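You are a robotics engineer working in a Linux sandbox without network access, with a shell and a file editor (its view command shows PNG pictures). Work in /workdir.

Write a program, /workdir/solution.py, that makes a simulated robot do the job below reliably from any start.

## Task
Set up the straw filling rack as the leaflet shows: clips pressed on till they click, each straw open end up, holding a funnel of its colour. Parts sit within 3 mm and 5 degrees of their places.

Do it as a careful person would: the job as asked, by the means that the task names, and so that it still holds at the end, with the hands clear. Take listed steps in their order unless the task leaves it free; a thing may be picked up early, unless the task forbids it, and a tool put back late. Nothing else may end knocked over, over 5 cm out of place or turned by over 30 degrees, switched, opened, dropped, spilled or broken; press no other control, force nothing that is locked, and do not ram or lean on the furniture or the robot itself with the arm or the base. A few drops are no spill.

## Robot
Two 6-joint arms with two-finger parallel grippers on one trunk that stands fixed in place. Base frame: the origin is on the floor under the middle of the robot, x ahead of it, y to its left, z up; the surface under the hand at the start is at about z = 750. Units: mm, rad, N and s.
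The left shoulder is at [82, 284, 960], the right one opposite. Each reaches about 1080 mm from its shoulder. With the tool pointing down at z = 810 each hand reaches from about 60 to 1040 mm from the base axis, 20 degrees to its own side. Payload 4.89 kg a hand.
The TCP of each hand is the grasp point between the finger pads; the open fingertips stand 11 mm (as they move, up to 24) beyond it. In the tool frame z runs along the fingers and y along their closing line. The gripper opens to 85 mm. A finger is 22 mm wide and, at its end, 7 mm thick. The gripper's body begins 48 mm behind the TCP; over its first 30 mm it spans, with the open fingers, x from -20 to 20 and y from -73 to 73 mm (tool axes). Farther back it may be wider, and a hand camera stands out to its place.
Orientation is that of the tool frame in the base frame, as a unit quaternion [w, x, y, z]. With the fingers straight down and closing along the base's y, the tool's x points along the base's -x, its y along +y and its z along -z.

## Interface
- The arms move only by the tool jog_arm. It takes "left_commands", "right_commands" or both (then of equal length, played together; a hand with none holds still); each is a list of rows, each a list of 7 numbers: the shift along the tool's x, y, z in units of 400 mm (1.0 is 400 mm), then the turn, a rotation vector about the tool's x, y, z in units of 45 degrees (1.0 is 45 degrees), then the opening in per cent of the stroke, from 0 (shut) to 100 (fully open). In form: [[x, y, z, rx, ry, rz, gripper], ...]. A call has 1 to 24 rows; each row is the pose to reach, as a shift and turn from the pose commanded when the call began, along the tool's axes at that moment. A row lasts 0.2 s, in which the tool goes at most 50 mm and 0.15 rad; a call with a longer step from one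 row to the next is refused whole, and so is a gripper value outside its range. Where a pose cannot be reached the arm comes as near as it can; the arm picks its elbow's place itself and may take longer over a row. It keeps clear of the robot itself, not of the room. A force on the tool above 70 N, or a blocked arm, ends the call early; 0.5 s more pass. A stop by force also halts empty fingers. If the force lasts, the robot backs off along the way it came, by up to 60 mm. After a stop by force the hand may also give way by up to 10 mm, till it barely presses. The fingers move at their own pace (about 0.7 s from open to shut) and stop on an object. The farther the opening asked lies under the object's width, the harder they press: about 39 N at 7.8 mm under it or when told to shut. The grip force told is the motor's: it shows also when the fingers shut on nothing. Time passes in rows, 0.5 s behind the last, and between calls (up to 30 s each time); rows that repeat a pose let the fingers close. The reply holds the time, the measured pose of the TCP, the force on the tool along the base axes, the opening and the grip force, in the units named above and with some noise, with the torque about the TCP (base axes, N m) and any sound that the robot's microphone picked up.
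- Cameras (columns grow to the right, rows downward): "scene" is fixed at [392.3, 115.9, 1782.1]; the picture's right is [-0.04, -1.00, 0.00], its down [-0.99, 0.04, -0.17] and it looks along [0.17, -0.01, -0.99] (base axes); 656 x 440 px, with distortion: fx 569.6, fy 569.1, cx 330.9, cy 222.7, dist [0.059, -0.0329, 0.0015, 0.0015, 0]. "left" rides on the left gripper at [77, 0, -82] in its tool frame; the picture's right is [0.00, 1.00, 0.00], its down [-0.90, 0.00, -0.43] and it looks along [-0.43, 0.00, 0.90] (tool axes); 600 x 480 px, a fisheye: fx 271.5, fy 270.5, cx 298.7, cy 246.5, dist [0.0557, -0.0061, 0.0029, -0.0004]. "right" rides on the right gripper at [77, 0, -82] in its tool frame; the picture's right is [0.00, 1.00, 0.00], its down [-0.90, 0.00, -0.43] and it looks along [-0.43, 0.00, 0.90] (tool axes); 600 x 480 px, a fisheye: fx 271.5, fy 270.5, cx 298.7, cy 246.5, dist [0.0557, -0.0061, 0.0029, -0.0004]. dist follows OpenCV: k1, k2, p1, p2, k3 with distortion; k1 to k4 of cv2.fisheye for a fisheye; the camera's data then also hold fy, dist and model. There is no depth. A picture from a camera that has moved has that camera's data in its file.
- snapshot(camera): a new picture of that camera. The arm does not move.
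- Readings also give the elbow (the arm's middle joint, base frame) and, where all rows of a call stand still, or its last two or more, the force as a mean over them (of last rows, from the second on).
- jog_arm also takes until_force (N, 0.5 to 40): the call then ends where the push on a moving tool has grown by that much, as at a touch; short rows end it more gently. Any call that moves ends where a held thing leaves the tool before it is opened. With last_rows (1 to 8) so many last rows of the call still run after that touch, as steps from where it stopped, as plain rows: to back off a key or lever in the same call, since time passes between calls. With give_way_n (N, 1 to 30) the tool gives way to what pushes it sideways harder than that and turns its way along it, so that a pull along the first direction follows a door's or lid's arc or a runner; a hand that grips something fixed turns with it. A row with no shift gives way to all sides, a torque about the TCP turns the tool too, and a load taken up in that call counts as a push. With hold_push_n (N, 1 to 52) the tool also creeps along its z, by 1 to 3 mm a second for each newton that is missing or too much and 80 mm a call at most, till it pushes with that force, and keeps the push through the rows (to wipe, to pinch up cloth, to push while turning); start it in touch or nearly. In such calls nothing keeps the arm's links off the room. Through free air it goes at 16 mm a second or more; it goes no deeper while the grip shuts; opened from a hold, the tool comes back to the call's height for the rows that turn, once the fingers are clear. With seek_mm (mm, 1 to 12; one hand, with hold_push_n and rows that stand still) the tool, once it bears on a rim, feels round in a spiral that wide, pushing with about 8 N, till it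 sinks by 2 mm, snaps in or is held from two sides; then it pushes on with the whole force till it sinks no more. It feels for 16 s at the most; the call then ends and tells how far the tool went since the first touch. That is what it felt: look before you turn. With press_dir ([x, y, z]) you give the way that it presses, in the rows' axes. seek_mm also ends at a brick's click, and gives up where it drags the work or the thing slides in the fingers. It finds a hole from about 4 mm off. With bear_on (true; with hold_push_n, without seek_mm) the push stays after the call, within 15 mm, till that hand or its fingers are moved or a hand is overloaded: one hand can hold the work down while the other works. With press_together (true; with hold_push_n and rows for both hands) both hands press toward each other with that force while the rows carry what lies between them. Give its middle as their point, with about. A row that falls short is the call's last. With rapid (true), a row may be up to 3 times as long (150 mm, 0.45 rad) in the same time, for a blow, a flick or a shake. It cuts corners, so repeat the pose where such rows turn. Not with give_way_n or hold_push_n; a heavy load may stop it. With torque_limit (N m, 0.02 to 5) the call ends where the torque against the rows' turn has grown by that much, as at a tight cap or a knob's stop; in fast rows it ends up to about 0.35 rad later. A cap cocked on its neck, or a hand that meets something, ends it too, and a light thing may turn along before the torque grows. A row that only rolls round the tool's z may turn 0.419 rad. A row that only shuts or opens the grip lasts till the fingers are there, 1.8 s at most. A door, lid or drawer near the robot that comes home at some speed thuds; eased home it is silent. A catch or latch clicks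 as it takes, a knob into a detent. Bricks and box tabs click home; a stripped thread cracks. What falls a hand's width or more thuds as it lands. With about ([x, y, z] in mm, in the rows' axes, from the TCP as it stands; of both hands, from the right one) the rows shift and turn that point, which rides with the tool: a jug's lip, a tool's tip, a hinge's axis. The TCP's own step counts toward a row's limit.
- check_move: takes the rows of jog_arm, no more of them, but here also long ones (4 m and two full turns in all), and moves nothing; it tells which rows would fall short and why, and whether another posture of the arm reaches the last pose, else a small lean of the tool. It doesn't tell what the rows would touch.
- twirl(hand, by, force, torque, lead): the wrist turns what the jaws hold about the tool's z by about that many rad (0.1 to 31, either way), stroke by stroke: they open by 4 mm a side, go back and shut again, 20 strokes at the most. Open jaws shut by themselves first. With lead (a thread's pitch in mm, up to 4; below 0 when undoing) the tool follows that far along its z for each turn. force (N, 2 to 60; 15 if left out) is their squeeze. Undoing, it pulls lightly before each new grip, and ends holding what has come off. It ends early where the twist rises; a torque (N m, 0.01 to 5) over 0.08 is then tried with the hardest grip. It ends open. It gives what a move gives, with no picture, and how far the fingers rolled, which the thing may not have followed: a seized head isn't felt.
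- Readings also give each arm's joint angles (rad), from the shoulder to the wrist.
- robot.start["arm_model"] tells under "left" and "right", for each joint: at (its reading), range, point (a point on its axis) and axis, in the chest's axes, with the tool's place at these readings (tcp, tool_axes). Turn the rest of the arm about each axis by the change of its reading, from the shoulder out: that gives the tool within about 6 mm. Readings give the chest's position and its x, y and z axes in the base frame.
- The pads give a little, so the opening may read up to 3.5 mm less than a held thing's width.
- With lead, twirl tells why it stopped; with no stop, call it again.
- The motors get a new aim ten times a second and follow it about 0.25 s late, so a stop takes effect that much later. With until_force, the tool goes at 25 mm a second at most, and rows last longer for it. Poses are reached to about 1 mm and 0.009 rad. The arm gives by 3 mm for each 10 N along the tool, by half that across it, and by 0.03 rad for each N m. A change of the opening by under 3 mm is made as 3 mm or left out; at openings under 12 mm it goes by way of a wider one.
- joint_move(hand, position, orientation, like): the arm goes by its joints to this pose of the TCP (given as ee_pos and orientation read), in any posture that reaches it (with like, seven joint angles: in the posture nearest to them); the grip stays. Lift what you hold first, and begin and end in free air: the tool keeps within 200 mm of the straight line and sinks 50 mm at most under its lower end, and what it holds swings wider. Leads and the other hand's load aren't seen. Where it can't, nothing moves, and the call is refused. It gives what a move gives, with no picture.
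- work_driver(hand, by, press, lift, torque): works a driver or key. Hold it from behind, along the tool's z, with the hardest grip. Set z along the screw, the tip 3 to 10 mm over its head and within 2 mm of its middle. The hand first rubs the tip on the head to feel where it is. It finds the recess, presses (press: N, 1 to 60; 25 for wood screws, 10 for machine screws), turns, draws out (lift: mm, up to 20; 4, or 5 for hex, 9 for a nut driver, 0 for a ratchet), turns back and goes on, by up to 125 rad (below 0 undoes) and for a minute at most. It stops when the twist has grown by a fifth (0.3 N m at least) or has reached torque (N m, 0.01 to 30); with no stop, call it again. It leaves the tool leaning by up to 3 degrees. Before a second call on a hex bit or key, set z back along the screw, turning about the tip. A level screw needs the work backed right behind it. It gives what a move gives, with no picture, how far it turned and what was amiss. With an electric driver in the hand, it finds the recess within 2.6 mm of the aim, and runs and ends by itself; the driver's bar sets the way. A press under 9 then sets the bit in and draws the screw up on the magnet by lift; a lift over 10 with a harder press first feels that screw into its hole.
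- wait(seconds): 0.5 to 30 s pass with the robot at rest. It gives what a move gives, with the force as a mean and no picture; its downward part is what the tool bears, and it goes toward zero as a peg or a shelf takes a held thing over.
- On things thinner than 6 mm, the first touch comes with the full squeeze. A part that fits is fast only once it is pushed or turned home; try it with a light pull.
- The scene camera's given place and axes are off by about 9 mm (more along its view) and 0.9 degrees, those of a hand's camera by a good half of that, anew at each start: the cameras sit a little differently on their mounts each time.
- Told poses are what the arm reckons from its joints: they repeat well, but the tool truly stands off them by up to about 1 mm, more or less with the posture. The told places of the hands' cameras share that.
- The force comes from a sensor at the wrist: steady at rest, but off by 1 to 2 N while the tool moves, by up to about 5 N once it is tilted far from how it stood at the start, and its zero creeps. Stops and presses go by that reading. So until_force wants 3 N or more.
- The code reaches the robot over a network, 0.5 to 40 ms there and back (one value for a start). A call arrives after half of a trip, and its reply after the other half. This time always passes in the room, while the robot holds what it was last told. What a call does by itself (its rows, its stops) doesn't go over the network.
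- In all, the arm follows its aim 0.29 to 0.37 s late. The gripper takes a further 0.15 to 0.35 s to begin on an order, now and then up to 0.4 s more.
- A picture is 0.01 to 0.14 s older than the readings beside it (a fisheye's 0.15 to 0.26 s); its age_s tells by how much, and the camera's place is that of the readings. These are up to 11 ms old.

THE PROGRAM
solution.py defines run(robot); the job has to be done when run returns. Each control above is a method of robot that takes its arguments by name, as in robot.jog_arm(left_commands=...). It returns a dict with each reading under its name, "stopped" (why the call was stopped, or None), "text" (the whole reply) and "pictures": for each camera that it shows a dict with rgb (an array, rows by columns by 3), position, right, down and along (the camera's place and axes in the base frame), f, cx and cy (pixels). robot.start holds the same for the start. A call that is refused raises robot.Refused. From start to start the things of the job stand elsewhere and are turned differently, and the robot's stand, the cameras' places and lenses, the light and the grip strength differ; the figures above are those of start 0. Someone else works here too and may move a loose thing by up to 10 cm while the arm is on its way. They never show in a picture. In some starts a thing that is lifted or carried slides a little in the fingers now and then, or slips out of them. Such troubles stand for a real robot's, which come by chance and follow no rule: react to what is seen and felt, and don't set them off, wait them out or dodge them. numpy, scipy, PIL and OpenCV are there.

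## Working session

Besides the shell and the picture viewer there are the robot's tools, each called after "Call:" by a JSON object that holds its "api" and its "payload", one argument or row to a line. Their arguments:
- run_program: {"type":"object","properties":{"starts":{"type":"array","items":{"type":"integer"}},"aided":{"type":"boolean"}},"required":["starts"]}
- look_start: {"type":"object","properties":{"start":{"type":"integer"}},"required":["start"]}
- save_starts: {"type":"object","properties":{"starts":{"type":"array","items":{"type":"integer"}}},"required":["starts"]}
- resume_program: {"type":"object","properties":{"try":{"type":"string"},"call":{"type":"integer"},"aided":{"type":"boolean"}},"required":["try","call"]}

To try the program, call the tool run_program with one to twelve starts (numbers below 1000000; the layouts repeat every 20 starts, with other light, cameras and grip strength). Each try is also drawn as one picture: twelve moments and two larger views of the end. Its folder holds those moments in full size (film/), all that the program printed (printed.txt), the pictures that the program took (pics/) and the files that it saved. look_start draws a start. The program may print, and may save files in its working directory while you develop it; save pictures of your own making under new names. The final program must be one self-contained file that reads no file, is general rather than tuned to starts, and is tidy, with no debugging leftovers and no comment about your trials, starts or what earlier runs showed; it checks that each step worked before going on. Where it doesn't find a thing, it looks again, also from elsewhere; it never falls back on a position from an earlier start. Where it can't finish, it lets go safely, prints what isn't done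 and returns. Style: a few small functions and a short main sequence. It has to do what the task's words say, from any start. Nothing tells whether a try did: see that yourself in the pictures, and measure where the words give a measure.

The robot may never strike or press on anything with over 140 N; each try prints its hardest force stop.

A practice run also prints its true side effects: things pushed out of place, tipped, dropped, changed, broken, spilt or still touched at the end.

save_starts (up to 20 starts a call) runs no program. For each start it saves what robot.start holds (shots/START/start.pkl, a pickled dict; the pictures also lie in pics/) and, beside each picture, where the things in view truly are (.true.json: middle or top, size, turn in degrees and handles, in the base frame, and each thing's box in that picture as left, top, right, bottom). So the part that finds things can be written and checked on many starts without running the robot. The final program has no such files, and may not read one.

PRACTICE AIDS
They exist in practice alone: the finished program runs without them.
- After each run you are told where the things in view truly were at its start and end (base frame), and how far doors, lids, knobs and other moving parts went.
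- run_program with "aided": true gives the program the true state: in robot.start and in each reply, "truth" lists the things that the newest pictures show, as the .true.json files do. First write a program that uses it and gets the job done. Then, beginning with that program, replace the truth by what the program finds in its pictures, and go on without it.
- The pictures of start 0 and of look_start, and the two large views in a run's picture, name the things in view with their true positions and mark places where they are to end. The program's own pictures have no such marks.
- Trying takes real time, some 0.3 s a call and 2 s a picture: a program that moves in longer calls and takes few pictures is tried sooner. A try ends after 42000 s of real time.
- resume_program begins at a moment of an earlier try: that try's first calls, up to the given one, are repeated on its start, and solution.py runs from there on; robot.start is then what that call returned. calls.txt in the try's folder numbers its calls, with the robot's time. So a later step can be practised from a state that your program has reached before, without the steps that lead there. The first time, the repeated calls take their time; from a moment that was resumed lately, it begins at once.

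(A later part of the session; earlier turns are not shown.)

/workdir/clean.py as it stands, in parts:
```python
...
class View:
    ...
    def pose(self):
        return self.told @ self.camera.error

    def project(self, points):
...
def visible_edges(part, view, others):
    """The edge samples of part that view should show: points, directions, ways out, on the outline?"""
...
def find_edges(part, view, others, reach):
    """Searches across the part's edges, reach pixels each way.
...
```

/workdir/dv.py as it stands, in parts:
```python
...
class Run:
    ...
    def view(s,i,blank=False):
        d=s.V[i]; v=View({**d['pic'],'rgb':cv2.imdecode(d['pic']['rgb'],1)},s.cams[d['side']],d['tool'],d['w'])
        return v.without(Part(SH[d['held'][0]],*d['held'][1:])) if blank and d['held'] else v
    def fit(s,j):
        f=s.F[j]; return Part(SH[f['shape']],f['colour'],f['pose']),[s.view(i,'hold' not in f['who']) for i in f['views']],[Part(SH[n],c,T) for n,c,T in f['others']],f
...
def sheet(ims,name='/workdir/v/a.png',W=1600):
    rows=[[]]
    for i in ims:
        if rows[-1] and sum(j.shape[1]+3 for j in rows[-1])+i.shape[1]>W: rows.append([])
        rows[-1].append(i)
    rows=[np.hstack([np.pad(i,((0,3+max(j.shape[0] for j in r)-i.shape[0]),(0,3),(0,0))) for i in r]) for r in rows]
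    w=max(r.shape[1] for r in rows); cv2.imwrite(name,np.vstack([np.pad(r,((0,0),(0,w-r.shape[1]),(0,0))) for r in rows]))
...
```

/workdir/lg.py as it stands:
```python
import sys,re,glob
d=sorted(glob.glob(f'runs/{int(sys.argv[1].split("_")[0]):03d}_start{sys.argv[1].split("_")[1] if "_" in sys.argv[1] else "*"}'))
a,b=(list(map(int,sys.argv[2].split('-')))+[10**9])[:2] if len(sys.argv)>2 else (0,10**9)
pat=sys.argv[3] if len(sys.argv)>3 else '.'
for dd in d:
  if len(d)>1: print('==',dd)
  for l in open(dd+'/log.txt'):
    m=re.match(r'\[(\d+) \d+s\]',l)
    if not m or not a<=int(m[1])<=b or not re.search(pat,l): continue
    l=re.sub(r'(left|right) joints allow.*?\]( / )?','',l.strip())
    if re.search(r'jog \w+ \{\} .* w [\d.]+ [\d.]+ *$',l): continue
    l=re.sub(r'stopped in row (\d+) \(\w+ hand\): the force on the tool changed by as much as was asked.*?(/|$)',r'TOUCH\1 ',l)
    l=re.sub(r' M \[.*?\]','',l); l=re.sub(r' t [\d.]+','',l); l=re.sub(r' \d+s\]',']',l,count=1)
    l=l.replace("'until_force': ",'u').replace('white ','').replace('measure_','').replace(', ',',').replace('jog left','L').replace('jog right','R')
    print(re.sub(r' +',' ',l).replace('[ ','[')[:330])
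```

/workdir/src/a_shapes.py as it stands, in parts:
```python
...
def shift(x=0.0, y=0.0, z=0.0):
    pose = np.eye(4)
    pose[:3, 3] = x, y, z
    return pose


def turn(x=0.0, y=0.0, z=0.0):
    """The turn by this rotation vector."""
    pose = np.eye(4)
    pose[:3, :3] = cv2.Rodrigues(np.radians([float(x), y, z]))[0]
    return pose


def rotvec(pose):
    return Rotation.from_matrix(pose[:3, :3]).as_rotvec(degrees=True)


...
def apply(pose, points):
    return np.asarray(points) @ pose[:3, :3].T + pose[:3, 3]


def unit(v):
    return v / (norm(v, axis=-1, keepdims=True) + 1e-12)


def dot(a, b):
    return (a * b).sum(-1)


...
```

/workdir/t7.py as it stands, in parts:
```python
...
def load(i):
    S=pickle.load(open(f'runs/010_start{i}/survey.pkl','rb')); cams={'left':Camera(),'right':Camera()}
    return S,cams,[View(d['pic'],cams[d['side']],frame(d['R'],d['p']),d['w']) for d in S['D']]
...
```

Call:
{"api": "run_program", "payload": {
  "starts": [21,24,25],
  "aided": true
}}

```text
start 21: the program ran to its end; ended at 521 s after 205 calls; force stops 0; side effects: none; picture: runs/017_start21/film.png
truly, at the start (base frame, mm): filling rack base middle [596.0, 103.0, 767.0], turned 107.0 degrees; well bar middle [760.0, 128.0, 773.0], turned -88.0 degrees; guide plate middle [837.0, 130.0, 768.0], turned -88.0 degrees; white upright middle [801.0, 385.0, 820.0], turned -94.0 degrees; white upright middle [798.0, 335.0, 820.0], turned -94.0 degrees; red straw middle [592.0, 382.0, 832.0], turned -61.0 degrees; red funnel middle [853.0, -190.0, 772.0], turned 170.0 degrees; red straw middle [534.0, 396.0, 832.0], turned -61.0 degrees; red funnel middle [441.0, -92.0, 772.0], turned 141.0 degrees; yellow straw middle [573.0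, 326.0, 832.0], turned -61.0 degrees; yellow funnel middle [533.0, -267.0, 772.0], turned -51.0 degrees; yellow straw middle [572.0, 417.0, 832.0], turned -61.0 degrees; yellow funnel middle [489.0, -180.0, 772.0], turned 89.0 degrees; green straw middle [553.0, 361.0, 832.0], turned -61.0 degrees; green funnel middle [846.0, -65.0, 772.0], turned -22.0 degrees; green straw middle [611.0, 347.0, 832.0], turned -61.0 degrees
truly, at the end (base frame, mm): filling rack base middle [596.0, 103.0, 767.0], turned 107.0 degrees; well bar middle [595.0, 103.0, 781.0], turned 107.0 degrees; guide plate middle [837.0, 130.0, 768.0], turned -88.0 degrees; white upright middle [801.0, 385.0, 820.0], turned -94.0 degrees; white upright middle [466.0, 14.0, 754.0], turned -45.0 degrees; red straw middle [592.0, 382.0, 832.0], turned -61.0 degrees; red funnel middle [853.0, -190.0, 772.0], turned 170.0 degrees; red straw middle [534.0, 396.0, 832.0], turned -61.0 degrees; red funnel middle [441.0, -92.0, 772.0], turned 141.0 degrees; yellow straw middle [573.0, 326.0, 832.0], turned -61.0 degrees; yellow funnel middle [533.0, -267.0, 772.0], turned -51.0 degrees; yellow straw middle [572.0, 417.0, 832.0], turned -61.0 degrees; yellow funnel middle [489.0, -180.0, 772.0], turned 89.0 degrees; green straw middle [553.0, 361.0, 832.0], turned -61.0 degrees; green funnel middle [846.0, -65.0, 772.0], turned -22.0 degrees; green straw middle [611.0, 347.0, 832.0], turned -61.0 degrees
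the white upright slipped out of the fingers
the white upright has to be laid down and gripped anew
the left arm was stopped on its way
the left arm was stopped on its way
the left arm was stopped on its way
the left arm was stopped on its way
the left arm was stopped on its way
the left arm was stopped on its way
the left arm was stopped on its way
Not in place: white upright, white upright, white guide plate, blue clip, blue clip, red straw, red straw, yellow straw, yellow straw, green straw, green straw, red funnel, red funnel, yellow funnel, yellow funnel, green funnel, green funnel

start 24: the program ran to its end; ended at 542 s after 250 calls; force stops 0; side effects: fr clip1 is still touched; picture: runs/017_start24/film.png
truly, at the start (base frame, mm): filling rack base middle [549.0, 202.0, 767.0], turned -89.0 degrees; well bar middle [661.0, 181.0, 773.0], turned -90.0 degrees; guide plate middle [739.0, 181.0, 768.0], turned -90.0 degrees; white upright middle [700.0, 436.0, 820.0], turned -66.0 degrees; white upright middle [720.0, 390.0, 820.0], turned -66.0 degrees; red straw middle [501.0, 435.0, 832.0], turned -107.0 degrees; red funnel middle [349.0, 99.0, 772.0], turned -35.0 degrees; red straw middle [471.0, 487.0, 832.0], turned -107.0 degrees; red funnel middle [818.0, -151.0, 772.0], turned 90.0 degrees; yellow straw middle [447.0, 410.0, 832.0], turned -107.0 degrees; yellow funnel middle [673.0, -179.0, 772.0], turned -144.0 degrees; yellow straw middle [513.0, 473.0, 832.0], turned -107.0 degrees; yellow funnel middle [695.0, -17.0, 772.0], turned 19.0 degrees; green straw middle [459.0, 449.0, 832.0], turned -107.0 degrees; green funnel middle [346.0, -26.0, 772.0], turned 43.0 degrees; green straw middle [489.0, 397.0, 832.0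], turned -107.0 degrees
truly, at the end (base frame, mm): filling rack base middle [549.0, 202.0, 767.0], turned -89.0 degrees; well bar middle [549.0, 201.0, 781.0], turned -89.0 degrees; guide plate middle [549.0, 201.0, 866.0], turned -89.0 degrees; white upright middle [552.0, 69.0, 819.0], turned -89.0 degrees; white upright middle [547.0, 333.0, 819.0], turned -89.0 degrees; red straw middle [501.0, 435.0, 832.0], turned -107.0 degrees; red funnel middle [349.0, 99.0, 772.0], turned -35.0 degrees; red straw middle [471.0, 487.0, 832.0], turned -107.0 degrees; red funnel middle [818.0, -151.0, 772.0], turned 90.0 degrees; yellow straw middle [447.0, 410.0, 832.0], turned -107.0 degrees; yellow funnel middle [673.0, -179.0, 772.0], turned -144.0 degrees; yellow straw middle [513.0, 473.0, 832.0], turned -107.0 degrees; yellow funnel middle [695.0, -17.0, 772.0], turned 19.0 degrees; green straw middle [459.0, 449.0, 832.0], turned -107.0 degrees; green funnel middle [346.0, -26.0, 772.0], turned 43.0 degrees; green straw middle [489.0, 397.0, 832.0], turned -107.0 degrees
the blue clip cannot be put down as it is held
the right arm was stopped on its way
the right arm was stopped on its way
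the right arm was stopped on its way
the right arm was stopped on its way
the right arm was stopped on its way
the right arm was stopped on its way
the right arm was stopped on its way
the right arm was stopped on its way
Not in place: blue clip, blue clip, red straw, red straw, yellow straw, yellow straw, green straw, green straw, red funnel, red funnel, yellow funnel, yellow funnel, green funnel, green funnel

start 25: the program ran to its end; ended at 6458 s after 2654 calls; force stops 0; side effects: none; picture: runs/017_start25/film.png
truly, at the start (base frame, mm): filling rack base middle [638.0, 30.0, 767.0], turned -92.0 degrees; well bar middle [537.0, 28.0, 759.0], turned -99.0 degrees; guide plate middle [822.0, 30.0, 768.0], turned -93.0 degrees; white upright middle [808.0, 301.0, 820.0], turned -81.0 degrees; white upright middle [816.0, 252.0, 820.0], turned -81.0 degrees; red straw middle [648.0, 326.0, 832.0], turned -115.0 degrees; red funnel middle [505.0, -199.0, 772.0], turned 120.0 degrees; red straw middle [625.0, 381.0, 832.0], turned -115.0 degrees; red funnel middle [740.0, -110.0, 772.0], turned -51.0 degrees; yellow straw middle [591.0, 308.0, 832.0], turned -115.0 degrees; yellow funnel middle [518.0, -142.0, 772.0], turned 92.0 degrees; yellow straw middle [665.0, 362.0, 832.0], turned -115.0 degrees; yellow funnel middle [824.0, -210.0, 772.0], turned 31.0 degrees; green straw middle [608.0, 344.0, 832.0], turned -115.0 degrees; green funnel middle [835.0, -314.0, 772.0], turned -105.0 degrees; green straw middle [631.0, 290.0, 832.0], turned -115.0 degrees
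truly, at the end (base frame, mm): filling rack base middle [638.0, 30.0, 767.0], turned -92.0 degrees; well bar middle [638.0, 31.0, 781.0], turned -92.0 degrees; guide plate middle [639.0, 30.0, 866.0], turned -92.0 degrees; white upright middle [643.0, 162.0, 819.0], turned -92.0 degrees; white upright middle [634.0, -102.0, 819.0], turned -92.0 degrees; red straw middle [640.0, 87.0, 851.0], turned -150.0 degrees; red funnel middle [642.0, 126.0, 930.0], turned 120.0 degrees; red straw middle [642.0, 126.0, 851.0], turned -66.0 degrees; red funnel middle [640.0, 88.0, 930.0], turned -5.0 degrees; yellow straw middle [638.0, 12.0, 851.0], turned 157.0 degrees; yellow funnel middle [639.0, 12.0, 930.0], turned -24.0 degrees; yellow straw middle [639.0, 49.0, 851.0], turned 169.0 degrees; yellow funnel middle [639.0, 49.0, 930.0], turned 108.0 degrees; green straw middle [637.0, -27.0, 851.0], turned -123.0 degrees; green funnel middle [876.0, -158.0, 761.0], turned -176.0 degrees; green straw middle [635.0, -65.0, 851.0], turned 126.0 degrees
the blue well bar slipped out of the fingers
the white guide plate slipped out of the fingers
the blue clip cannot be put down as it is held
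the blue clip slipped out of the fingers
the right arm was stopped on its way
the right arm was stopped on its way
the right arm was stopped on its way
the blue clip has to be laid down and gripped anew
the right arm was stopped on its way
the right arm was stopped on its way
the right arm was stopped on its way
the blue clip cannot be put down as it is held
the blue clip slipped out of the fingers
the blue clip is not where it was
the blue clip is not on its tab
the red straw slipped out of the fingers
the yellow straw does not go into its place
the yellow straw does not go into its place
the yellow straw slipped out of the fingers
the yellow straw slipped out of the fingers
the yellow straw does not go into its place
the green straw slipped out of the fingers
the red funnel slipped out of the fingers
the yellow funnel slipped out of the fingers
the yellow funnel has to be laid down and gripped anew
the yellow funnel slipped out of the fingers
the fingers missed the yellow funnel
the green funnel slipped out of the fingers
the fingers cannot get at the green funnel
the fingers cannot get at the green funnel
the fingers cannot get at the green funnel
the fingers cannot get at the green funnel
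the fingers cannot get at the green funnel
the fingers cannot get at the green funnel
the fingers cannot get at the green funnel
the fingers cannot get at the green funnel
Not in place: blue clip, green funnel
```

```bash
cd /workdir; python3 lg.py 17_21 120-205 | grep -v 'STOCK [rygb]' | cut -c1-300 | head -24; echo; python3 lg.py 17_24 195-250 | grep -v STOCK | cut -c1-300 | tail -n 28 | head -18
```

```text
[120] fit#13 track_base [39,40] 0.97 base [595.92 103.29 761.15] yaw -73.05 tilt 0.00 d [-0.12 0.18 -0.04 0. 0. 0.07]
[120] PLAN left upright [797.25 334.26 820.06] yaw -93.62 tilt 0.26 cost 0.52 w 8 tip [0. 0. 96.] lean 0 tilts [0,0]
[124] fit#14 pick [41,42] 0.90 upright [797.89 334.48 820.47] yaw 86.65 tilt 0.02 d [0.64 0.22 0.41 0.13 -0.2 0.28]
[127] fit#15 pick [41,42,43] 0.92 upright [797.87 334.49 820.41] yaw 86.58 tilt 0.01 d [-0.01 0.01 -0.05 0.01 -0.01 -0.07]
[127] fit#16 pick [43] 0.96 upright [797.78 334.48 820.41] yaw 86.56 tilt 0.01 d [-0.09 -0. -0. -0. -0. -0.03]
[129] L {u4.0} [798.2,334.1,877.8] F [-0.4,-0.7,0.3] w 20.0 0.2
[132] fit#17 hold [44] 0.89 upright [797.78 334.34 860.03] yaw 86.49 tilt 0.28 d [-0.17 -0.18 -0.02 0.01 -0.2 -0.04]
[133] L {} [557.8,229.5,927.8] F [-0.3,-0.4,0.5] w 18.8 0.0 INJECTED left the tool
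[133] MISHAP the upright slipped out of the fingers
[167] fit#18 track_base [50,46,53,45,47,52,48] 0.89 base [595.65 103.09 761.23] yaw -73.07 tilt 0.00 d [-0.27 -0.2 0.08 0. 0. -0.02]
[167] STOCK upright [800.26 384.19 820.26] yaw 86.33 tilt 0.09 0.95
[167] STOCK upright [635.06 223.01 774.77] yaw -163.79 tilt 108.57 0.78
[171] fit#19 track_base [59,60] 0.82 base [595.83 103.42 760.88] yaw -73.07 tilt 0.00 d [0.18 0.33 -0.35 0. 0. -0. ]
[171] fit#20 mounted [59,60] 0.06 upright [557.09 230.17 818.84] yaw -73.35 tilt 1.10 d [-0.31 0.46 -0.04 0.82 0.73 -0.28]
[171] PLACED upright -132.0 [0. 0.] [-0. -0. 0.]
[171] PLAN left upright [635.06 223.01 774.77] yaw -163.79 tilt 108.57 cost 5.83 w 60 tip [7. 0. 49.] lean -60 tilts [49,60]
[177] fit#21 pick [61,62] 0.95 upright [635.54 223.56 774.5 ] yaw -165.00 tilt 108.76 d [0.48 0.55 -0.27 0.34 0.23 -0.08]
[180] fit#22 pick [61,62,63] 0.96 upright [635.76 223.49 774.28] yaw -165.17 tilt 108.47 d [0.23 -0.07 -0.22 0.16 -0.28 0.06]
[180] fit#23 pick [63] 1.00 upright [635.87 223.46 774.28] yaw -165.14 tilt 108.47 d [0.11 -0.03 -0. 0. -0. 0.03]
[182] L {u4.0} [635.6,224.5,785.1] F [1.8,-1.3,1.4] w 72.0 0.0
[185] fit#24 hold [64] 0.89 upright [634.77 224.11 813.62] yaw -165.36 tilt 108.58 d [-0.41 0.19 -0.01 -0.07 0.12 0.16]
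[185] MISHAP the upright has to be laid down and gripped anew
[188] L {u4.0} [412.9,67.2,820.3] F [-0.1,1.1,1.8] w 60.1 49.4
[189] L {u4.0} [413.0,67.1,810.0] F [0.0,0.0,3.4] w 60.1 48.9 TOUCH12 

[207] fit#40 mounted [66,67,68,69] 0.81 guide plate [550.17 201.44 865.91] yaw -88.85 tilt 0.06 d [0.47 -0.22 -0.23 -0.06 -0.02 0.04]
[207] PLACED guide plate 0 [0.84 0.06] [0.78 0.26 -0.23]
[216] fit#41 inspect [70,71,72,73] 0.68 blue clip [736.07 -86.89 759.5 ] yaw -43.57 tilt 0.01 d [0.36 1.54 0.83 0.56 -0.24 -0.1 ]
[216] MARK blue clip tilt 0 0.17
[216] MARK blue clip tilt 90 0.32
[216] MARK blue clip tilt 90 0.15
[216] MARK blue clip tilt 180 -0.01
[216] fit#42 inspect [70,71,72,73] 0.60 blue clip [735.94 -86.98 759.36] yaw -103.17 tilt 89.28 d [-0.13 -0.09 -0.14 -1.37 0.31 -0.22]
[223] fit#43 track_base [74,75] 0.98 base [549.68 201.22 761.34] yaw -88.98 tilt 0.00 d [-0.21 -0.99 0.2 -0. -0. -0.13]
[223] fit#44 mounted [74,75] 0.88 upright [547.65 332.27 818.86] yaw -88.66 tilt 0.79 d [1.81 1.79 0.28 1.09 -1.23 -0.26]
[223] PLAN right blue clip [735.94 -86.98 759.36] yaw -103.17 tilt 89.28 cost 10.50 w 34.4 tip [3. 0. 11.] lean 60 tilts [29,60]
[229] fit#45 pick [76,77] 0.75 blue clip [735.68 -88.72 758.63] yaw 114.09 tilt 89.36 d [-0.26 -1.74 -0.73 0.74 -0.61 -0.02]
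[232] fit#46 pick [76,77,78] 0.81 blue clip [735.62 -88.7 758.59] yaw 119.24 tilt 89.54 d [-0.06 0.02 -0.04 0.21 0.05 -0.14]
[232] fit#47 pick [78] 0.89 blue clip [735.65 -88.71 758.59] yaw 119.24 tilt 89.54 d [0.03 -0.02 -0. 0. 0. 0. ]
[234] R {u4.0} [745.2,-97.9,781.4] F [2.0,1.5,1.6] w 46.4 0.0
[237] fit#48 hold [79] 0.94 blue clip [735.77 -88.79 798.64] yaw 115.68 tilt 89.58 d [0.22 -0.08 -0.06 0. -0.05 -0. ]
[241] fit#49 hold [80] 0.97 blue clip [549.26 332.36 928.16] yaw -89.09 tilt 1.92 d [1.06 0.06 -1.44 0.09 -1.88 -0.2 ]
[241] MISHAP the blue clip cannot be put down as it is held
```

```bash
cd /workdir && python3 lg.py 17_25 0 'PLAN|PLACED|MISHAP|MARK|INJ|END' | sed 's/.*INJECTED.*/INJ/; s/ yaw [-0-9.]*//; s/MISHAP the//' | cut -c1-130 | awk '/MARK/{printf "%s/%s ",$(NF-1),$NF; next} /INJ/{printf "INJ "; next} {print}' | head -100
```

```text
0/1.29 180/0.17 [73] PLAN right blue well bar [537.15 27.65 759.69] tilt 0.03 cost 2.46 w 32 tip [0. 0. 3.] lean 0 tilts [0,0]
INJ [86]  blue well bar slipped out of the fingers
[128] PLACED blue well bar 0 [0. 0.] [0. 0. 0.]
0/1.29 180/0.17 [147] PLAN right blue well bar [536.03 27.56 759.57] tilt 0.04 cost 2.46 w 32 tip [0. 0. 3.] lean 0 tilts [0,0]
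[180] PLACED blue well bar 0 [0.48 0.13] [-0.38 -0.22 -0.2 ]
[185] PLAN left upright [808.71 301.73 820.97] tilt 0.12 cost 2.54 w 8 tip [0. 2. 96.] lean 12 tilts [12,12]
[291] PLACED upright -132.0 [0.21 0.32] [0.4 0.21 0.12]
[295] PLAN left upright [816.83 252.25 820.68] tilt 0.32 cost 2.97 w 60 tip [0. 0. 84.] lean 0 tilts [0,0]
[323] PLACED upright 132.0 [0.47 0.19] [0.19 0.61 0.12]
[331] PLAN left guide plate [822.66 30.28 768.22] tilt 0.72 cost 3.28 w 44 tip [0. 0. 1.] lean 0 tilts [1,0]
[361]  guide plate slipped out of the fingers
[405] PLACED guide plate 0 [0.56 0.06] [0.44 -0.35 -0.07]
[413] PLACED guide plate 0 [0.52 0.08] [0.33 -0.36 -0.18]
0/0.17 90/0.18 90/0.29 180/0.0 [426] PLAN right blue clip [472.42 -369.78 759.86] tilt 88.79 cost 7.98 w 34.4 tip [-2. 0. 11.] lean -36 tilts [53,36]
[439]  blue clip cannot be put down as it is held
INJ [440]  blue clip slipped out of the fingers
[476] PLACED blue clip -132.0 [0.15 0. ] [0.14 -0.06 0. ]
0/0.17 90/0.78 90/0.25 180/0.01 [490] PLAN right blue clip [494.95 -414.18 759.77] tilt 89.51 cost 8.13 w 34.4 tip [-2. 0. 11.] lean -36 tilts [54,36]
[493]  right arm was stopped on its way
[530] PLACED blue clip -132.0 [0.2 0. ] [0.19 -0.03 0. ]
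0/0.17 90/0.75 90/0.26 180/0.01 [544] PLAN right blue clip [495.15 -414.06 759.7 ] tilt 90.27 cost 8.16 w 34.4 tip [-2. 0. 11.] lean -36 tilts [54,36]
[547]  right arm was stopped on its way
[583] PLACED blue clip -132.0 [0.04 0. ] [-0.04 -0.01 0. ]
0/0.17 90/0.74 90/0.2 180/0.01 [597] PLAN right blue clip [494.89 -413.9 759.96] tilt 90.01 cost 8.16 w 34.4 tip [-2. 0. 11.] lean -36 tilts [54,36]
[600]  right arm was stopped on its way
[635] PLACED blue clip -132.0 [0.31 0. ] [-0.31 -0.05 -0. ]
0/0.17 90/0.33 90/0.26 180/-0.01 [644] PLAN right blue clip [740.68 -218.69 759.88] tilt 89.43 cost 9.72 w 17.6 tip [-6. -1. 9.] lean 180 tilts [6,6]
[657]  blue clip has to be laid down and gripped anew
[700] PLACED blue clip -132.0 [0.52 0. ] [0.11 0.51 0. ]
0/0.17 90/0.22 90/0.17 180/0.0 [714] PLAN right blue clip [420.74 19.93 759.69] tilt 89.43 cost 8.05 w 34.4 tip [-2. 0. 11.] lean -36 tilts [53,36]
[718]  right arm was stopped on its way
[719]  right arm was stopped on its way
[719] MISHAP GIVEUP
0/0.17 90/0.78 90/0.28 180/0.01 [733] PLAN right blue clip [495.17 -414.03 759.88] tilt 90.64 cost 8.26 w 34.4 tip [-2. 0. 11.] lean -36 tilts [55,36]
[736]  right arm was stopped on its way
[772] PLACED blue clip 132.0 [0.06 0. ] [-0.01 -0.06 0. ]
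0/0.17 90/0.15 90/0.22 180/0.0 [784] PLAN left blue clip [420.77 20.06 759.65] tilt 89.05 cost 8.08 w 34.4 tip [-2. 0. 11.] lean -36 tilts [53,36]
[797]  blue clip cannot be put down as it is held
INJ [798]  blue clip slipped out of the fingers
[836] PLACED blue clip 132.0 [0.32 0. ] [0.31 0.08 0. ]
0/0.17 90/0.66 90/0.23 180/0.01 [849] PLAN right blue clip [453.51 -25.91 760.16] tilt 91.29 cost 8.22 w 34.4 tip [-2. 0. 11.] lean -36 tilts [55,36]
[853]  blue clip is not where it was
[891] PLACED blue clip 132.0 [0.27 0. ] [0.23 -0.13 0. ]
0/0.17 90/0.26 90/0.53 180/0.03 [904] PLAN right blue clip [452.71 -25.98 759.96] tilt 91.61 cost 8.24 w 34.4 tip [-2. 0. 11.] lean -36 tilts [56,36]
[934]  blue clip is not on its tab
[972] PLACED blue clip 132.0 [1.59 0.19] [-0.22 0.37 1.53]
[984] PLACED blue clip 132.0 [0.53 0.33] [0.18 0.33 0.36]
[988] PLAN left red straw [624.81 380.68 837.87] tilt 0.24 cost 0.92 w 12 tip [0. 0. 123.] lean 0 tilts [0,1]
[1015] PLACED red straw -95.0 [0.46 0.18] [0.01 0.41 -0.2 ]
[1019] PLAN left red straw [647.99 325.63 837.92] tilt 0.08 cost 3.15 w 12 tip [0. 0. 123.] lean 0 tilts [0,1]
INJ [1032]  red straw slipped out of the fingers
[1073] PLACED red straw -57.0 [0.44 0.78] [-0.46 -0.51 0. ]
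[1079] PLAN left red straw [648.18 325.95 837.53] tilt 0.55 cost 1.26 w 12 tip [0. 0. 123.] lean 0 tilts [1,1]
[1106] PLACED red straw -57.0 [0.32 0.47] [-0.11 -0.92 -0.1 ]
[1110] PLAN left yellow straw [665.43 362.12 836.74] tilt 0.18 cost 0.22 w 12 tip [0. 0. 123.] lean 0 tilts [0,1]
[1143] PLACED yellow straw -19.0 [0.67 0.3 ] [-0.18 0.44 -0.13]
[1147] PLAN left yellow straw [591.18 308.29 837.67] tilt 0.20 cost 1.40 w 12 tip [0. 0. 123.] lean 0 tilts [0,1]
[1313]  yellow straw does not go into its place
[1356] PLACED yellow straw 19.0 [0.89 1.09] [-0.54 -0.37 0. ]
[1361] PLAN left yellow straw [421.27 19.74 830.03] tilt 1.09 cost 0.27 w 12 tip [0. 0. 123.] lean 0 tilts [1,1]
[1501]  yellow straw does not go into its place
[1502]  yellow straw slipped out of the fingers
[1540] PLACED yellow straw 19.0 [0.85 1.09] [-0.6 -0.31 0. ]
[1545] PLAN left yellow straw [417.96 19.2 830.71] tilt 0.70 cost 0.25 w 12 tip [0. 0. 123.] lean 0 tilts [1,1]
[1556]  yellow straw slipped out of the fingers
[1594] PLACED yellow straw 19.0 [0.87 1.07] [-0.53 -0.38 0. ]
90/0.41 90/-0.28 [1606] PLAN right yellow straw [344.14 67.36 757.38] tilt 90.34 cost 10.15 w 12 tip [0. 0. 50.] lean -72 tilts [18,71]
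[1707]  yellow straw does not go into its place
[1750] PLACED yellow straw 19.0 [0.61 0.87] [-0.54 -0.31 0. ]
90/-1.04 90/1.07 [1763] PLAN right yellow straw [419.27 19.3 756.98] tilt 89.72 cost 7.12 w 12 tip [0. 0. 135.] lean -60 tilts [30,60]
[1805] PLACED yellow straw 19.0 [0.41 0.15] [-0.31 -0.09 0.03]
[1810] PLAN left green straw [608.44 344.48 837.67] tilt 0.21 cost 0.27 w 12 tip [0. 0. 123.] lean 0 tilts [0,1]
INJ [1823]  green straw slipped out of the fingers
[1864] PLACED green straw 57.0 [0.79 0.91] [-0.5 -0.27 0. ]
[1869] PLAN left green straw [610.89 315.61 872.73] tilt 0.18 cost 0.36 w 12 tip [0. 0. 123.] lean 0 tilts [0,1]
[1900] PLACED green straw 57.0 [0.83 0.41] [-1.03 -0.07 0.08]
[1904] PLAN left green straw [630.89 289.39 837.88] tilt 0.15 cost 1.62 w 12 tip [0. 0. 123.] lean 0 tilts [0,1]
[1937] PLACED green straw 95.0 [0.54 0.05] [0.2 0.41 0.1 ]
[1941] PLAN left red funnel [505.45 -199.12 772.94] tilt 0.15 cost 0.19 w 32 tip [0. 0. 31.] lean 0 tilts [0,0]
[1972] PLACED red funnel -95.0 [0.55 0.53] [-0.49 0.22 -0.38]
[1978] PLAN right red funnel [740.47 -110.02 772.61] tilt 0.35 cost 0.37 w 32 tip [0. 0. 31.] lean 0 tilts [0,0]
INJ [1991]  red funnel slipped out of the fingers
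[2034] PLACED red funnel -57.0 [0.51 0. ] [0.49 0.15 0. ]
[2038] PLAN left red funnel [721.98 -73.42 772.39] tilt 0.38 cost 1.43 w 32 tip [1. 0. 31.] lean -12 tilts [12,12]
[2064] PLACED red funnel -57.0 [0.72 0.81] [-0.98 0.04 -0.08]
[2068] PLAN left yellow funnel [518.55 -141.87 771.9 ] tilt 0.22 cost 0.17 w 32 tip [0. 0. 31.] lean 0 tilts [0,0]
INJ [2081]  yellow funnel slipped out of the fingers
[2121] PLACED yellow funnel -19.0 [0.52 0. ] [0.2 0.48 0. ]
[2125] PLAN right yellow funnel [825.3 -210.28 772.63] tilt 0.19 cost 0.34 w 32 tip [0. 0. 31.] lean 0 tilts [0,0]
[2151] PLACED yellow funnel -19.0 [1.06 0.66] [1.02 -0.29 -0.66]
[2151] PLAN left yellow funnel [388.22 90.34 771.67] tilt 179.36 cost 10.99 w 8 tip [4. 0. 8.] lean -132 tilts [48,37]
[2165]  yellow funnel has to be laid down and gripped anew
INJ [2166]  yellow funnel slipped out of the fingers
[2208] PLACED yellow funnel 19.0 [0.54 0. ] [-0.46 0.28 0. ]
[2212] PLAN right yellow funnel [496.46 2.87 761.23] tilt 69.09 cost 2.36 w 32 tip [4. 0. 32.] lean -36 tilts [33,36]
[2222]  fingers missed the yellow funnel
[2261] PLACED yellow funnel 19.0 [0.36 0. ] [-0.05 0.36 -0. ]
[2266] PLAN right yellow funnel [496.5 2.51 761.53] tilt 69.76 cost 2.38 w 32 tip [4. 0. 32.] lean -36 tilts [34,36]
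[2291] PLACED yellow funnel 19.0 [0.85 0.72] [-0.5 0.45 -0.27]
[2295] PLAN right green funnel [835.38 -314.92 772.88] tilt 0.63 cost 0.46 w 32 tip [0. 0. 31.] lean 0 tilts [1,0]
```

```bash
cd /workdir && grep -E '^\[(49[1-3]|71[5-9]) ' runs/017_start25/log.txt | cut -c1-420; echo; grep -E '^\[(19[0-3]) ' runs/017_start21/log.txt | cut -c1-420; echo; grep -E '^\[(24[2-3]) ' runs/017_start24/log.txt | cut -c1-420
```

```text
[493 1167s] MISHAP the right arm was stopped on its way
[718 1703s] MISHAP the right arm was stopped on its way
[719 1704s] MISHAP the right arm was stopped on its way
[719 1704s] MISHAP GIVEUP

[193 603s] MISHAP the left arm was stopped on its way

[243 593s] MISHAP the right arm was stopped on its way
```

```bash
cd /workdir && python3 lg.py 17_25 195-291 'hold|SLIDE' | cut -c1-140 | head -12; python3 lg.py 17_25 1143-1230 'fit|SLIDE' | cut -c1-150 | head -22;  python3 lg.py 17_25 925-934 | cut -c1-150;  python3 lg.py 17_25 2218-2222 | cut -c1-150
```

```text
[197] fit#27 hold [74] 0.89 upright [809.09 301.43 861.27] yaw 99.12 tilt 0.22 d [-0.17 -0.04 -0.08 0.09 -0.12 0.02]
[199] fit#28 hold [75] 0.87 upright [644.86 162.5 870.74] yaw 87.85 tilt 2.00 d [-0.57 0.13 0.18 -0.21 -2.01 0.12]
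[208] SLIDE left 15.11
[210] fit#29 hold [76] 0.80 upright [643.27 162.46 843.46] yaw 88.12 tilt 0.39 d [0.09 0.06 0.02 -0.01 -0.01 0. ]
[215] SLIDE left 15.2
[217] fit#30 hold [77] 0.82 upright [642.58 161.89 843.88] yaw 88.11 tilt 0.10 d [0.21 -0.05 0.04 0.06 0.05 0.01]
[222] SLIDE left 15.02
[224] fit#31 hold [78] 0.84 upright [644.41 163.17 843.38] yaw 88.19 tilt 0.20 d [-0.02 0.15 -0.01 -0.02 0.01 0.02]
[229] SLIDE left 15.11
[231] fit#32 hold [79] 0.84 upright [642.71 163.05 843.67] yaw 88.04 tilt 0.15 d [-0.17 -0.31 -0.02 -0.01 -0.08 -0.07]
[241] SLIDE left 15.1
[243] fit#33 hold [80] 0.84 upright [643.27 161.35 843.37] yaw 87.95 tilt 0.42 d [0.11 0.13 0.02 -0.03 0.06 0.01]
[1143] fit#200 track_base [399,400] 0.96 base [638.71 30.37 760.92] yaw -91.99 tilt 0.00 d [0. 0.04 -0.18 -0. -0. 0.01]
[1143] fit#201 mounted [399,400] 0.89 guide plate [639.65 29.47 866.2 ] yaw -92.00 tilt 0.14 d [0.39 -0.45 -0.02 0.02 0.04 0.14]
[1143] fit#202 mounted [399,400] 0.93 yellow straw [639.99 49.14 855.79] yaw -91.99 tilt 0.30 d [0.17 0.09 -0.12 -0.32 -0.48 -0. ]
[1147] fit#203 track_base [401,402] 0.96 base [638.72 30.31 761.44] yaw -91.97 tilt 0.00 d [0.02 -0.06 0.53 -0. 0. 0.02]
[1147] fit#204 mounted [401,402] 0.88 guide plate [639.66 29.63 866.69] yaw -92.02 tilt 0.08 d [-0. 0.22 -0.04 -0.07 0.02 -0.04]
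[1151] fit#205 pick [403,404] 0.99 yellow straw [591.16 308.45 836.63] yaw 19.18 tilt 0.02 d [-0.03 0.16 -1.05 0.1 -0.17 -0. ]
[1154] fit#206 pick [403,404,405] 0.99 yellow straw [591.17 308.45 836.84] yaw 19.18 tilt 0.03 d [0.02 -0. 0.22 -0.01 -0. 0. ]
[1154] fit#207 pick [405] 0.99 yellow straw [591.23 308.47 836.84] yaw 19.18 tilt 0.03 d [0.06 0.02 0. -0. 0. -0. ]
[1159] fit#208 hold [406] 0.87 yellow straw [590.71 308.4 941.1 ] yaw 19.23 tilt 0.23 d [-0.23 0.18 -0.15 -0.02 0.07 0. ]
[1162] fit#209 hold [407] 0.98 yellow straw [640.13 13.19 990.06] yaw -77.25 tilt 0.66 d [4.19 0.04 -4.32 -0.09 -0.28 0. ]
[1174] SLIDE left 3.77
[1176] fit#210 hold [408] 0.88 yellow straw [640.35 9.91 958.41] yaw -76.93 tilt 1.51 d [-0.2 -0.17 -0.25 0.05 0.34 -0. ]
[1185] SLIDE left 3.99
[1187] fit#211 hold [409] 0.89 yellow straw [640.68 10.61 958.44] yaw -77.26 tilt 1.36 d [0.14 -0.1 -0.06 0.04 0.37 -0. ]
[1205] SLIDE left 4.1
[1207] fit#212 hold [410] 0.91 yellow straw [638.74 9.82 958.87] yaw -76.76 tilt 1.37 d [0.08 0.02 -0.11 -0.01 0.39 0. ]
[1216] SLIDE left 4.24
[1218] fit#213 hold [411] 0.91 yellow straw [641.92 9.39 958.28] yaw -76.81 tilt 2.68 d [-0.07 0.22 -0.19 -0.02 0.42 0. ]
[1230] SLIDE left 4.21
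[928] R {u4.0} [633.7,-129.8,900.9] F [-1.1,-0.2,1.0] w 33.9 35.5 TOUCH13 
[928] SLIDE left 4.83
[934] R {u4.0} [634.6,-101.5,914.1] F [-0.1,0.8,4.0] w 0.0 36.0
[934] MISHAP the blue clip is not on its tab
[2219] fit#384 pick [675,676,677] 0.86 yellow funnel [496.2 3.16 761.81] yaw 124.89 tilt 68.66 d [-0.03 0.07 0.05 0.01 0.04 -0.07]
[2219] fit#385 pick [677] 0.93 yellow funnel [496.2 3.22 761.81] yaw 124.87 tilt 68.66 d [-0. 0.06 -0. -0. -0. -0.02]
[2221] R {u4.0} [481.0,21.6,781.5] F [1.0,-0.3,0.0] w 44.5 0.1
[2222] MISHAP the fingers missed the yellow funnel
```

```bash
cd /workdir && python3 dv.py 17_25 2 27 28 29 208 209 210; python3 lg.py 17_25 243-291 'hold|SLIDE' | cut -c1-140 | tail -n 6; sed -n '491,493p' runs/017_start25/calls.txt; ls runs/017_start25 | head; python3 - <<'E'
import pickle
s=pickle.load(open('shots/0/start.pkl','rb'))
print([(j['range']) for j in s['arm_model']['right']['joints']] if 'joints' in s['arm_model']['right'] else s['arm_model']['right'].keys())
E
```

```text
[272] fit#36 hold [83] 0.87 upright [647.49 162.78 844.99] yaw 87.85 tilt 3.68 d [0.08 0.25 -1.11 -0.49 -3.63 0.22]
[275] SLIDE left 17.95
[277] fit#37 hold [84] 0.88 upright [642.72 163.92 843.23] yaw 88.30 tilt 0.22 d [-0.02 -0.36 -0.01 0.05 -0.02 -0.06]
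[280] SLIDE left 16.17
[282] fit#38 hold [85] 0.88 upright [641.99 160.57 842.96] yaw 87.79 tilt 0.06 d [-0.11 0.27 -0.05 -0.03 0.04 0.04]
[285] SLIDE left 1.67
491 1119.6 s jog_arm
492 1122.7 s jog_arm
493 1124.7 s jog_arm
calls.txt
dev.pkl
film
film.png
log.txt
pics
printed.txt
solution.py
dict_keys(['at', 'range', 'point', 'axis', 'slides', 'tcp', 'tool_axes'])
```

View /workdir/v/a.png

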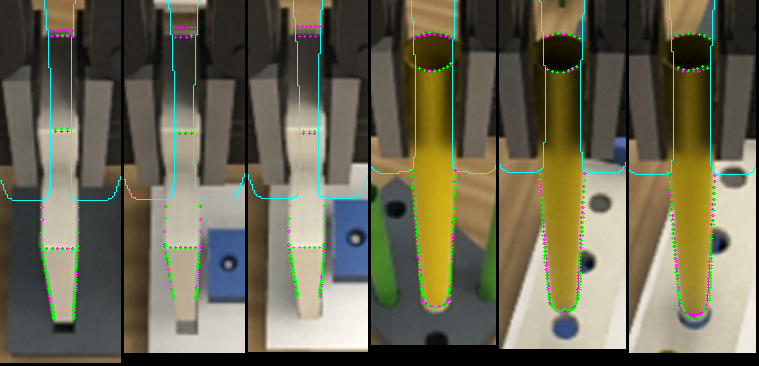

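```bash
cd /workdir && cat > t23.py <<'E'
from dv import *
ims=[]
for name in sys.argv[1:]:
  R=Run(name); prev=None
  for j,f in enumerate(R.F):
    if f['who']=='pick': prev=None
    if 'hold' not in f['who']: continue
    piv=f['k']['pivot']; T=inv(piv)@f['pose']@inv(f['before'])@piv; d=np.r_[T[[0,2],3],rotvec(T)[1]]
    if abs(d).max()>1.8:
        print(len(ims),name,j,f['shape'],d,'first' if prev is None else '')
        p,vs,o,_=R.fit(j); v=vs[0]; a=R.view(prev if prev is not None else f['views'][0])
        U=v.project(apply(p.pose,p.shape.skin[::9])); lo=np.clip(U.min(0)-10,[250,0],999).astype(int); hi=np.clip(U.max(0)+10,0,[350,480]).astype(int); m=int(v.project(p.middle)[0])
        im=np.hstack([a.rgb[lo[1]:hi[1],lo[0]:m],v.rgb[lo[1]:hi[1],m:hi[0]]])[::-1,::-1,::-1]; im=cv2.resize(im,None,fx=1.6,fy=1.6); cv2.putText(im,str(len(ims)),(2,14),0,.5,(255,0,255),2); ims.append(im)
    prev=f['views'][0]
sheet(ims)
E
python3 t23.py 16_20 16_22 16_23 17_21 17_24 17_25; python3 - <<'E'
import pickle
s=pickle.load(open('shots/0/start.pkl','rb'))
print(s['arm_model']['right']['range'],s['arm_model']['left']['range'])
E
```

```text
0 16_20 8 well bar [ 0.    4.4  -0.07] 
1 16_20 18 upright [0.26 1.18 2.89] 
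2 16_20 44 clip [ 1.02 -1.81  2.38] first
3 16_20 145 funnel [ 0.8  -2.12 -0.69] first
4 16_22 8 well bar [-0.12  2.81  0.13] 
5 16_22 34 guide plate [-0.16  2.26 -3.13] 
6 16_22 42 clip [ 0.76  2.24 -9.33] first
7 16_23 45 clip [ 0.29 -1.07  1.99] 
8 16_23 152 funnel [ 0.15 -2.01 -1.09] first
9 17_24 49 clip [ 1.06 -1.44 -1.88] 
10 17_25 28 upright [-0.57  0.18 -2.01] 
11 17_25 35 upright [0.49 0.2  4.1 ] 
12 17_25 36 upright [ 0.08 -1.11 -3.63] 
13 17_25 74 clip [-3.42  4.84 13.09] first
14 17_25 108 clip [  2.37  -0.42 -14.9 ] first
15 17_25 132 clip [-2.51  3.64 13.66] first
16 17_25 153 clip [-2.37  3.81 12.79] first
17 17_25 154 clip [-2.27  2.63 11.57] 
18 17_25 209 straw [ 4.19 -4.32 -0.28] 
19 17_25 231 straw [ 3.69 -4.02 -0.59] 
[[-2.96706, 2.96706], [-1.65806, 1.95477], [0.0, 0.0], [0.03491, 2.86234], [-1.15192, 4.76475], [-2.96706, 2.96706], [-3.05433, 3.05433]] [[-2.96706, 2.96706], [-1.65806, 1.95477], [0.0, 0.0], [0.03491, 2.86234], [-1.15192, 4.76475], [-2.96706, 2.96706], [-3.05433, 3.05433]]
```

View /workdir/v/a.png

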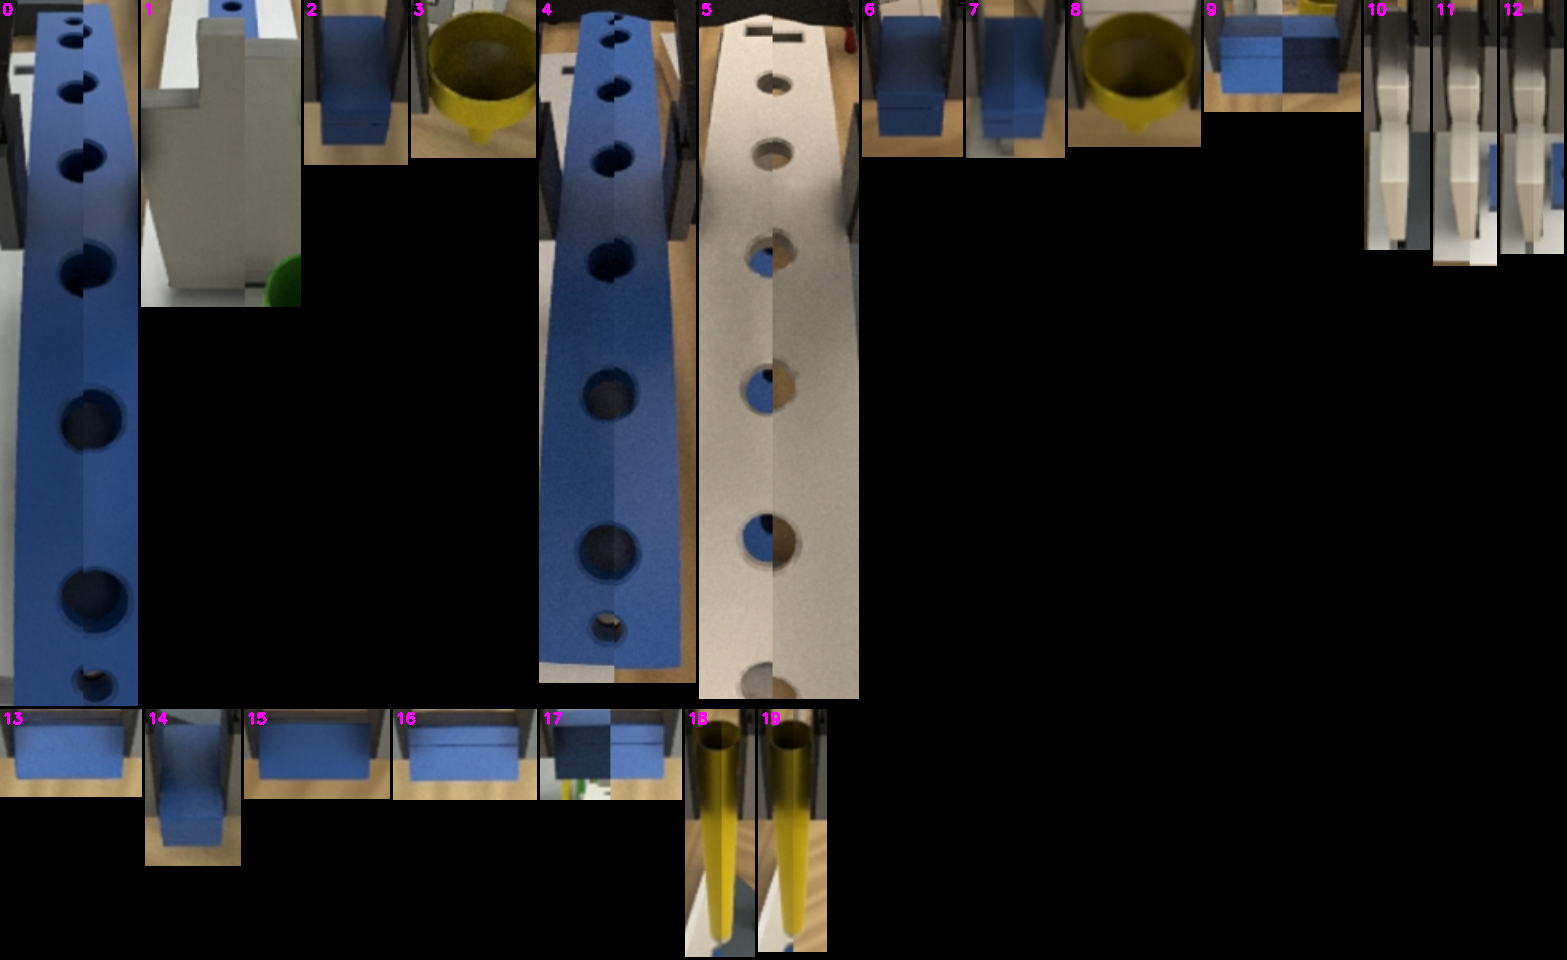

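```bash
cd /workdir && cat > t24.py <<'E'
from dv import *
def cross(part,view):
    point,normal,found,_=find_edges(part,view,(),1.5)
    P,A,O,_=visible_edges(part,view,()); t=unit(view.project(P+.1*A)-view.project(P))
    if not len(point): return 0,1
    return ((abs(dot(found-view.project(point),normal))<1.1)*normal[:,1]**2).sum(),(t[:,0]**2).sum()
from collections import defaultdict
G=defaultdict(list)
for name in sys.argv[1:]:
  R=Run(name)
  for j,f in enumerate(R.F):
    if f['who']=='pick': n=0
    if 'hold' not in f['who']: continue
    n+=1
    if n>3: continue
    p,(v,),o,_=R.fit(j); piv=v.tool@shift(z=15)
    if n==1:
        p.pose=f['before']; fit(p,[v],(.4,.3,.5,.15,.3,.2),pivot=piv,reaches=(5,2.5,1.5)); hold=inv(v.tool)@p.pose
    p.pose=v.tool@hold; c,N=cross(p,v); best=(0,)
    for sunk,sw in product((0,5),(0,-6,6)):
        q=replace(p,pose=shift(z=-sunk)@piv@turn(y=sw)@inv(piv)@p.pose); fit(q,[v],(1.5,.3,4,.3,5,.3),pivot=piv,reaches=(9,5,2.5,1.5))
        T=inv(piv)@q.pose@inv(p.pose)@piv; cc=cross(q,v)[0]
        if cc>best[0]+.05*N: best=(cc,np.r_[T[[0,2],3],rotvec(T)[1]].round(1))
    G[f['shape']].append((c/N,(best[0]-c)/N))
    if (best[0]-c)/N>.14 or c/N<.4: print(name,j,f['shape'],n,f"N {N:.0f} now {c/N:.2f} best {best[0]/N:.2f}",best[1:])
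for k,v in G.items(): print(k,len(v),np.percentile(v,[10,50,90],axis=0).T.ravel())
E
python3 t24.py 16_20 16_22 16_23 17_21 17_24 17_25 15_1
```

```text
16_20 8 well bar 2 N 116 now 0.22 best 0.81 (array([ 0.1,  4.3, -0.1]),)
16_20 16 upright 2 N 57 now 0.19 best 0.62 (array([-0.3,  6.5, -0. ]),)
16_20 17 upright 3 N 58 now 0.11 best 0.62 (array([-0.3,  5.8, -0.1]),)
16_20 44 clip 1 N 16 now 0.69 best 0.96 (array([ 1.5,  0.7, -7.9]),)
16_20 54 clip 1 N 12 now 1.00 best 1.46 (array([-0.2, -0.8,  3.5]),)
16_20 57 clip 2 N 12 now 1.00 best 1.23 (array([-0.1, -0.4,  2.3]),)
16_20 58 clip 3 N 12 now 1.00 best 1.22 (array([-0.5, -0.5,  2.8]),)
16_20 65 straw 1 N 23 now 0.73 best 0.95 (array([ 0.4, -0.7,  0.4]),)
16_20 68 straw 2 N 22 now 0.82 best 1.00 (array([ 1.5, -1.4, -0.7]),)
16_20 85 straw 1 N 22 now 0.77 best 1.00 (array([ 1. , -1.6, -0.5]),)
16_20 88 straw 2 N 22 now 0.59 best 1.00 (array([ 1.3, -1.9, -0.6]),)
16_20 118 straw 2 N 22 now 0.69 best 1.00 (array([ 0.4, -1.3, -0.3]),)
16_20 138 funnel 2 N 38 now 0.65 best 0.92 (array([-0. , -0.5, -0.5]),)
16_22 8 well bar 2 N 116 now 0.34 best 0.79 (array([-0.1,  2.7,  0.1]),)
16_22 16 upright 2 N 20 now 0.46 best 0.81 (array([ 0.8, -0.5, -0.1]),)
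16_22 24 upright 2 N 59 now 0.13 best 0.33 (array([-0.1,  1.2,  0.7]),)
16_22 34 guide plate 2 N 98 now 0.38 best 0.88 (array([-0.1,  2.2, -3.1]),)
16_23 45 clip 2 N 17 now 0.71 best 0.94 (array([ 0.3, -1. ,  2. ]),)
16_23 75 straw 2 N 23 now 0.68 best 0.94 (array([ 1.5, -2.1, -0.1]),)
16_23 145 funnel 2 N 36 now 0.51 best 0.80 (array([ 2.5, -5.4, 10. ]),)
16_23 175 funnel 2 N 37 now 0.57 best 0.81 (array([ 0.7, -0.4, -0.6]),)
17_21 9 well bar 1 N 88 now 0.59 best 0.80 (array([-1.1,  0.9, -0.2]),)
17_21 10 well bar 2 N 88 now 0.56 best 0.75 (array([-0.6, -0.2,  0.3]),)
17_21 17 upright 1 N 21 now 0.58 best 0.77 (array([ 0.6, -1.3, -0.3]),)
17_24 17 upright 1 N 21 now 0.49 best 0.77 (array([-0.1,  1.9, -0.2]),)
17_24 18 upright 2 N 20 now 0.46 best 0.76 (array([ 1.7, -2.7, -0.6]),)
17_24 49 clip 2 N 29 now 0.79 best 1.00 (array([ 0.9, -1.2, -1.9]),)
17_25 27 upright 1 N 21 now 0.38 best 0.67 (array([ 0.3, -0.9, -1.3]),)
17_25 28 upright 2 N 20 now 0.55 best 0.76 (array([-1.1,  5.9,  9.6]),)
17_25 74 clip 1 N 20 now 0.55 best 1.05 (array([-4.3,  5.5, 12.3]),)
17_25 132 clip 1 N 20 now 0.55 best 1.05 (array([-3.7,  4.6, 12.8]),)
17_25 153 clip 1 N 20 now 0.55 best 1.00 (array([-2.3,  2.5, 12.6]),)
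17_25 154 clip 2 N 20 now 0.55 best 1.20 (array([  0.4,   8.6, -28.7]),)
17_25 189 straw 2 N 23 now 0.77 best 0.93 (array([ 1.3, -1.6, -0. ]),)
17_25 199 straw 2 N 21 now 0.62 best 1.00 (array([ 1.5, -1.2,  0.5]),)
17_25 208 straw 1 N 23 now 0.75 best 0.91 (array([-0.4,  0.1,  0.1]),)
17_25 209 straw 2 N 22 now 0.68 best 0.92 (array([ 1.9, -1.9,  0.4]),)
17_25 210 straw 3 N 23 now 0.24 best 0.94 (array([ 1.4, -2. ,  1.4]),)
17_25 231 straw 2 N 21 now 0.73 best 1.00 (array([ 1.8, -2. , -0.1]),)
17_25 309 straw 2 N 21 now 0.58 best 1.00 (array([ 0.7, -1. ,  0.5]),)
17_25 369 funnel 2 N 37 now 0.74 best 0.94 (array([ 0.2, -0.8, -1.3]),)
17_25 376 funnel 1 N 6 now 1.00 best 1.98 (array([ 0.3, -1.1,  0.9]),)
15_1 45 clip 2 N 15 now 0.80 best 1.00 (array([ 0.8, -0.9, -0.1]),)
15_1 52 clip 1 N 15 now 0.80 best 1.14 (array([-0.1,  3.3, -9.2]),)
15_1 55 clip 2 N 15 now 0.93 best 1.08 (array([ -0.4,   4.4, -12.7]),)
15_1 56 clip 3 N 15 now 0.80 best 1.14 (array([ -0.3,   4.5, -13. ]),)
15_1 79 straw 2 N 23 now 0.70 best 0.90 (array([ 1.4, -0.9, -0.2]),)
15_1 99 straw 1 N 21 now 0.62 best 0.96 (array([ 0. , -0.6, -0.5]),)
15_1 104 straw 3 N 21 now 0.60 best 0.95 (array([ 1.9, -1.3, -0.4]),)
well bar 15 [0.43 0.74 0.84 0.01 0.04 0.35]
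upright 28 [ 0.33  0.7   0.96 -0.    0.02  0.31]
guide plate 12 [ 0.63  0.82  0.92 -0.01  0.01  0.08]
clip 25 [0.55 0.93 1.   0.   0.2  0.48]
straw 62 [ 0.68  0.96  1.   -0.03  0.01  0.3 ]
funnel 39 [ 0.67  0.89  1.   -0.01  0.03  0.21]
```

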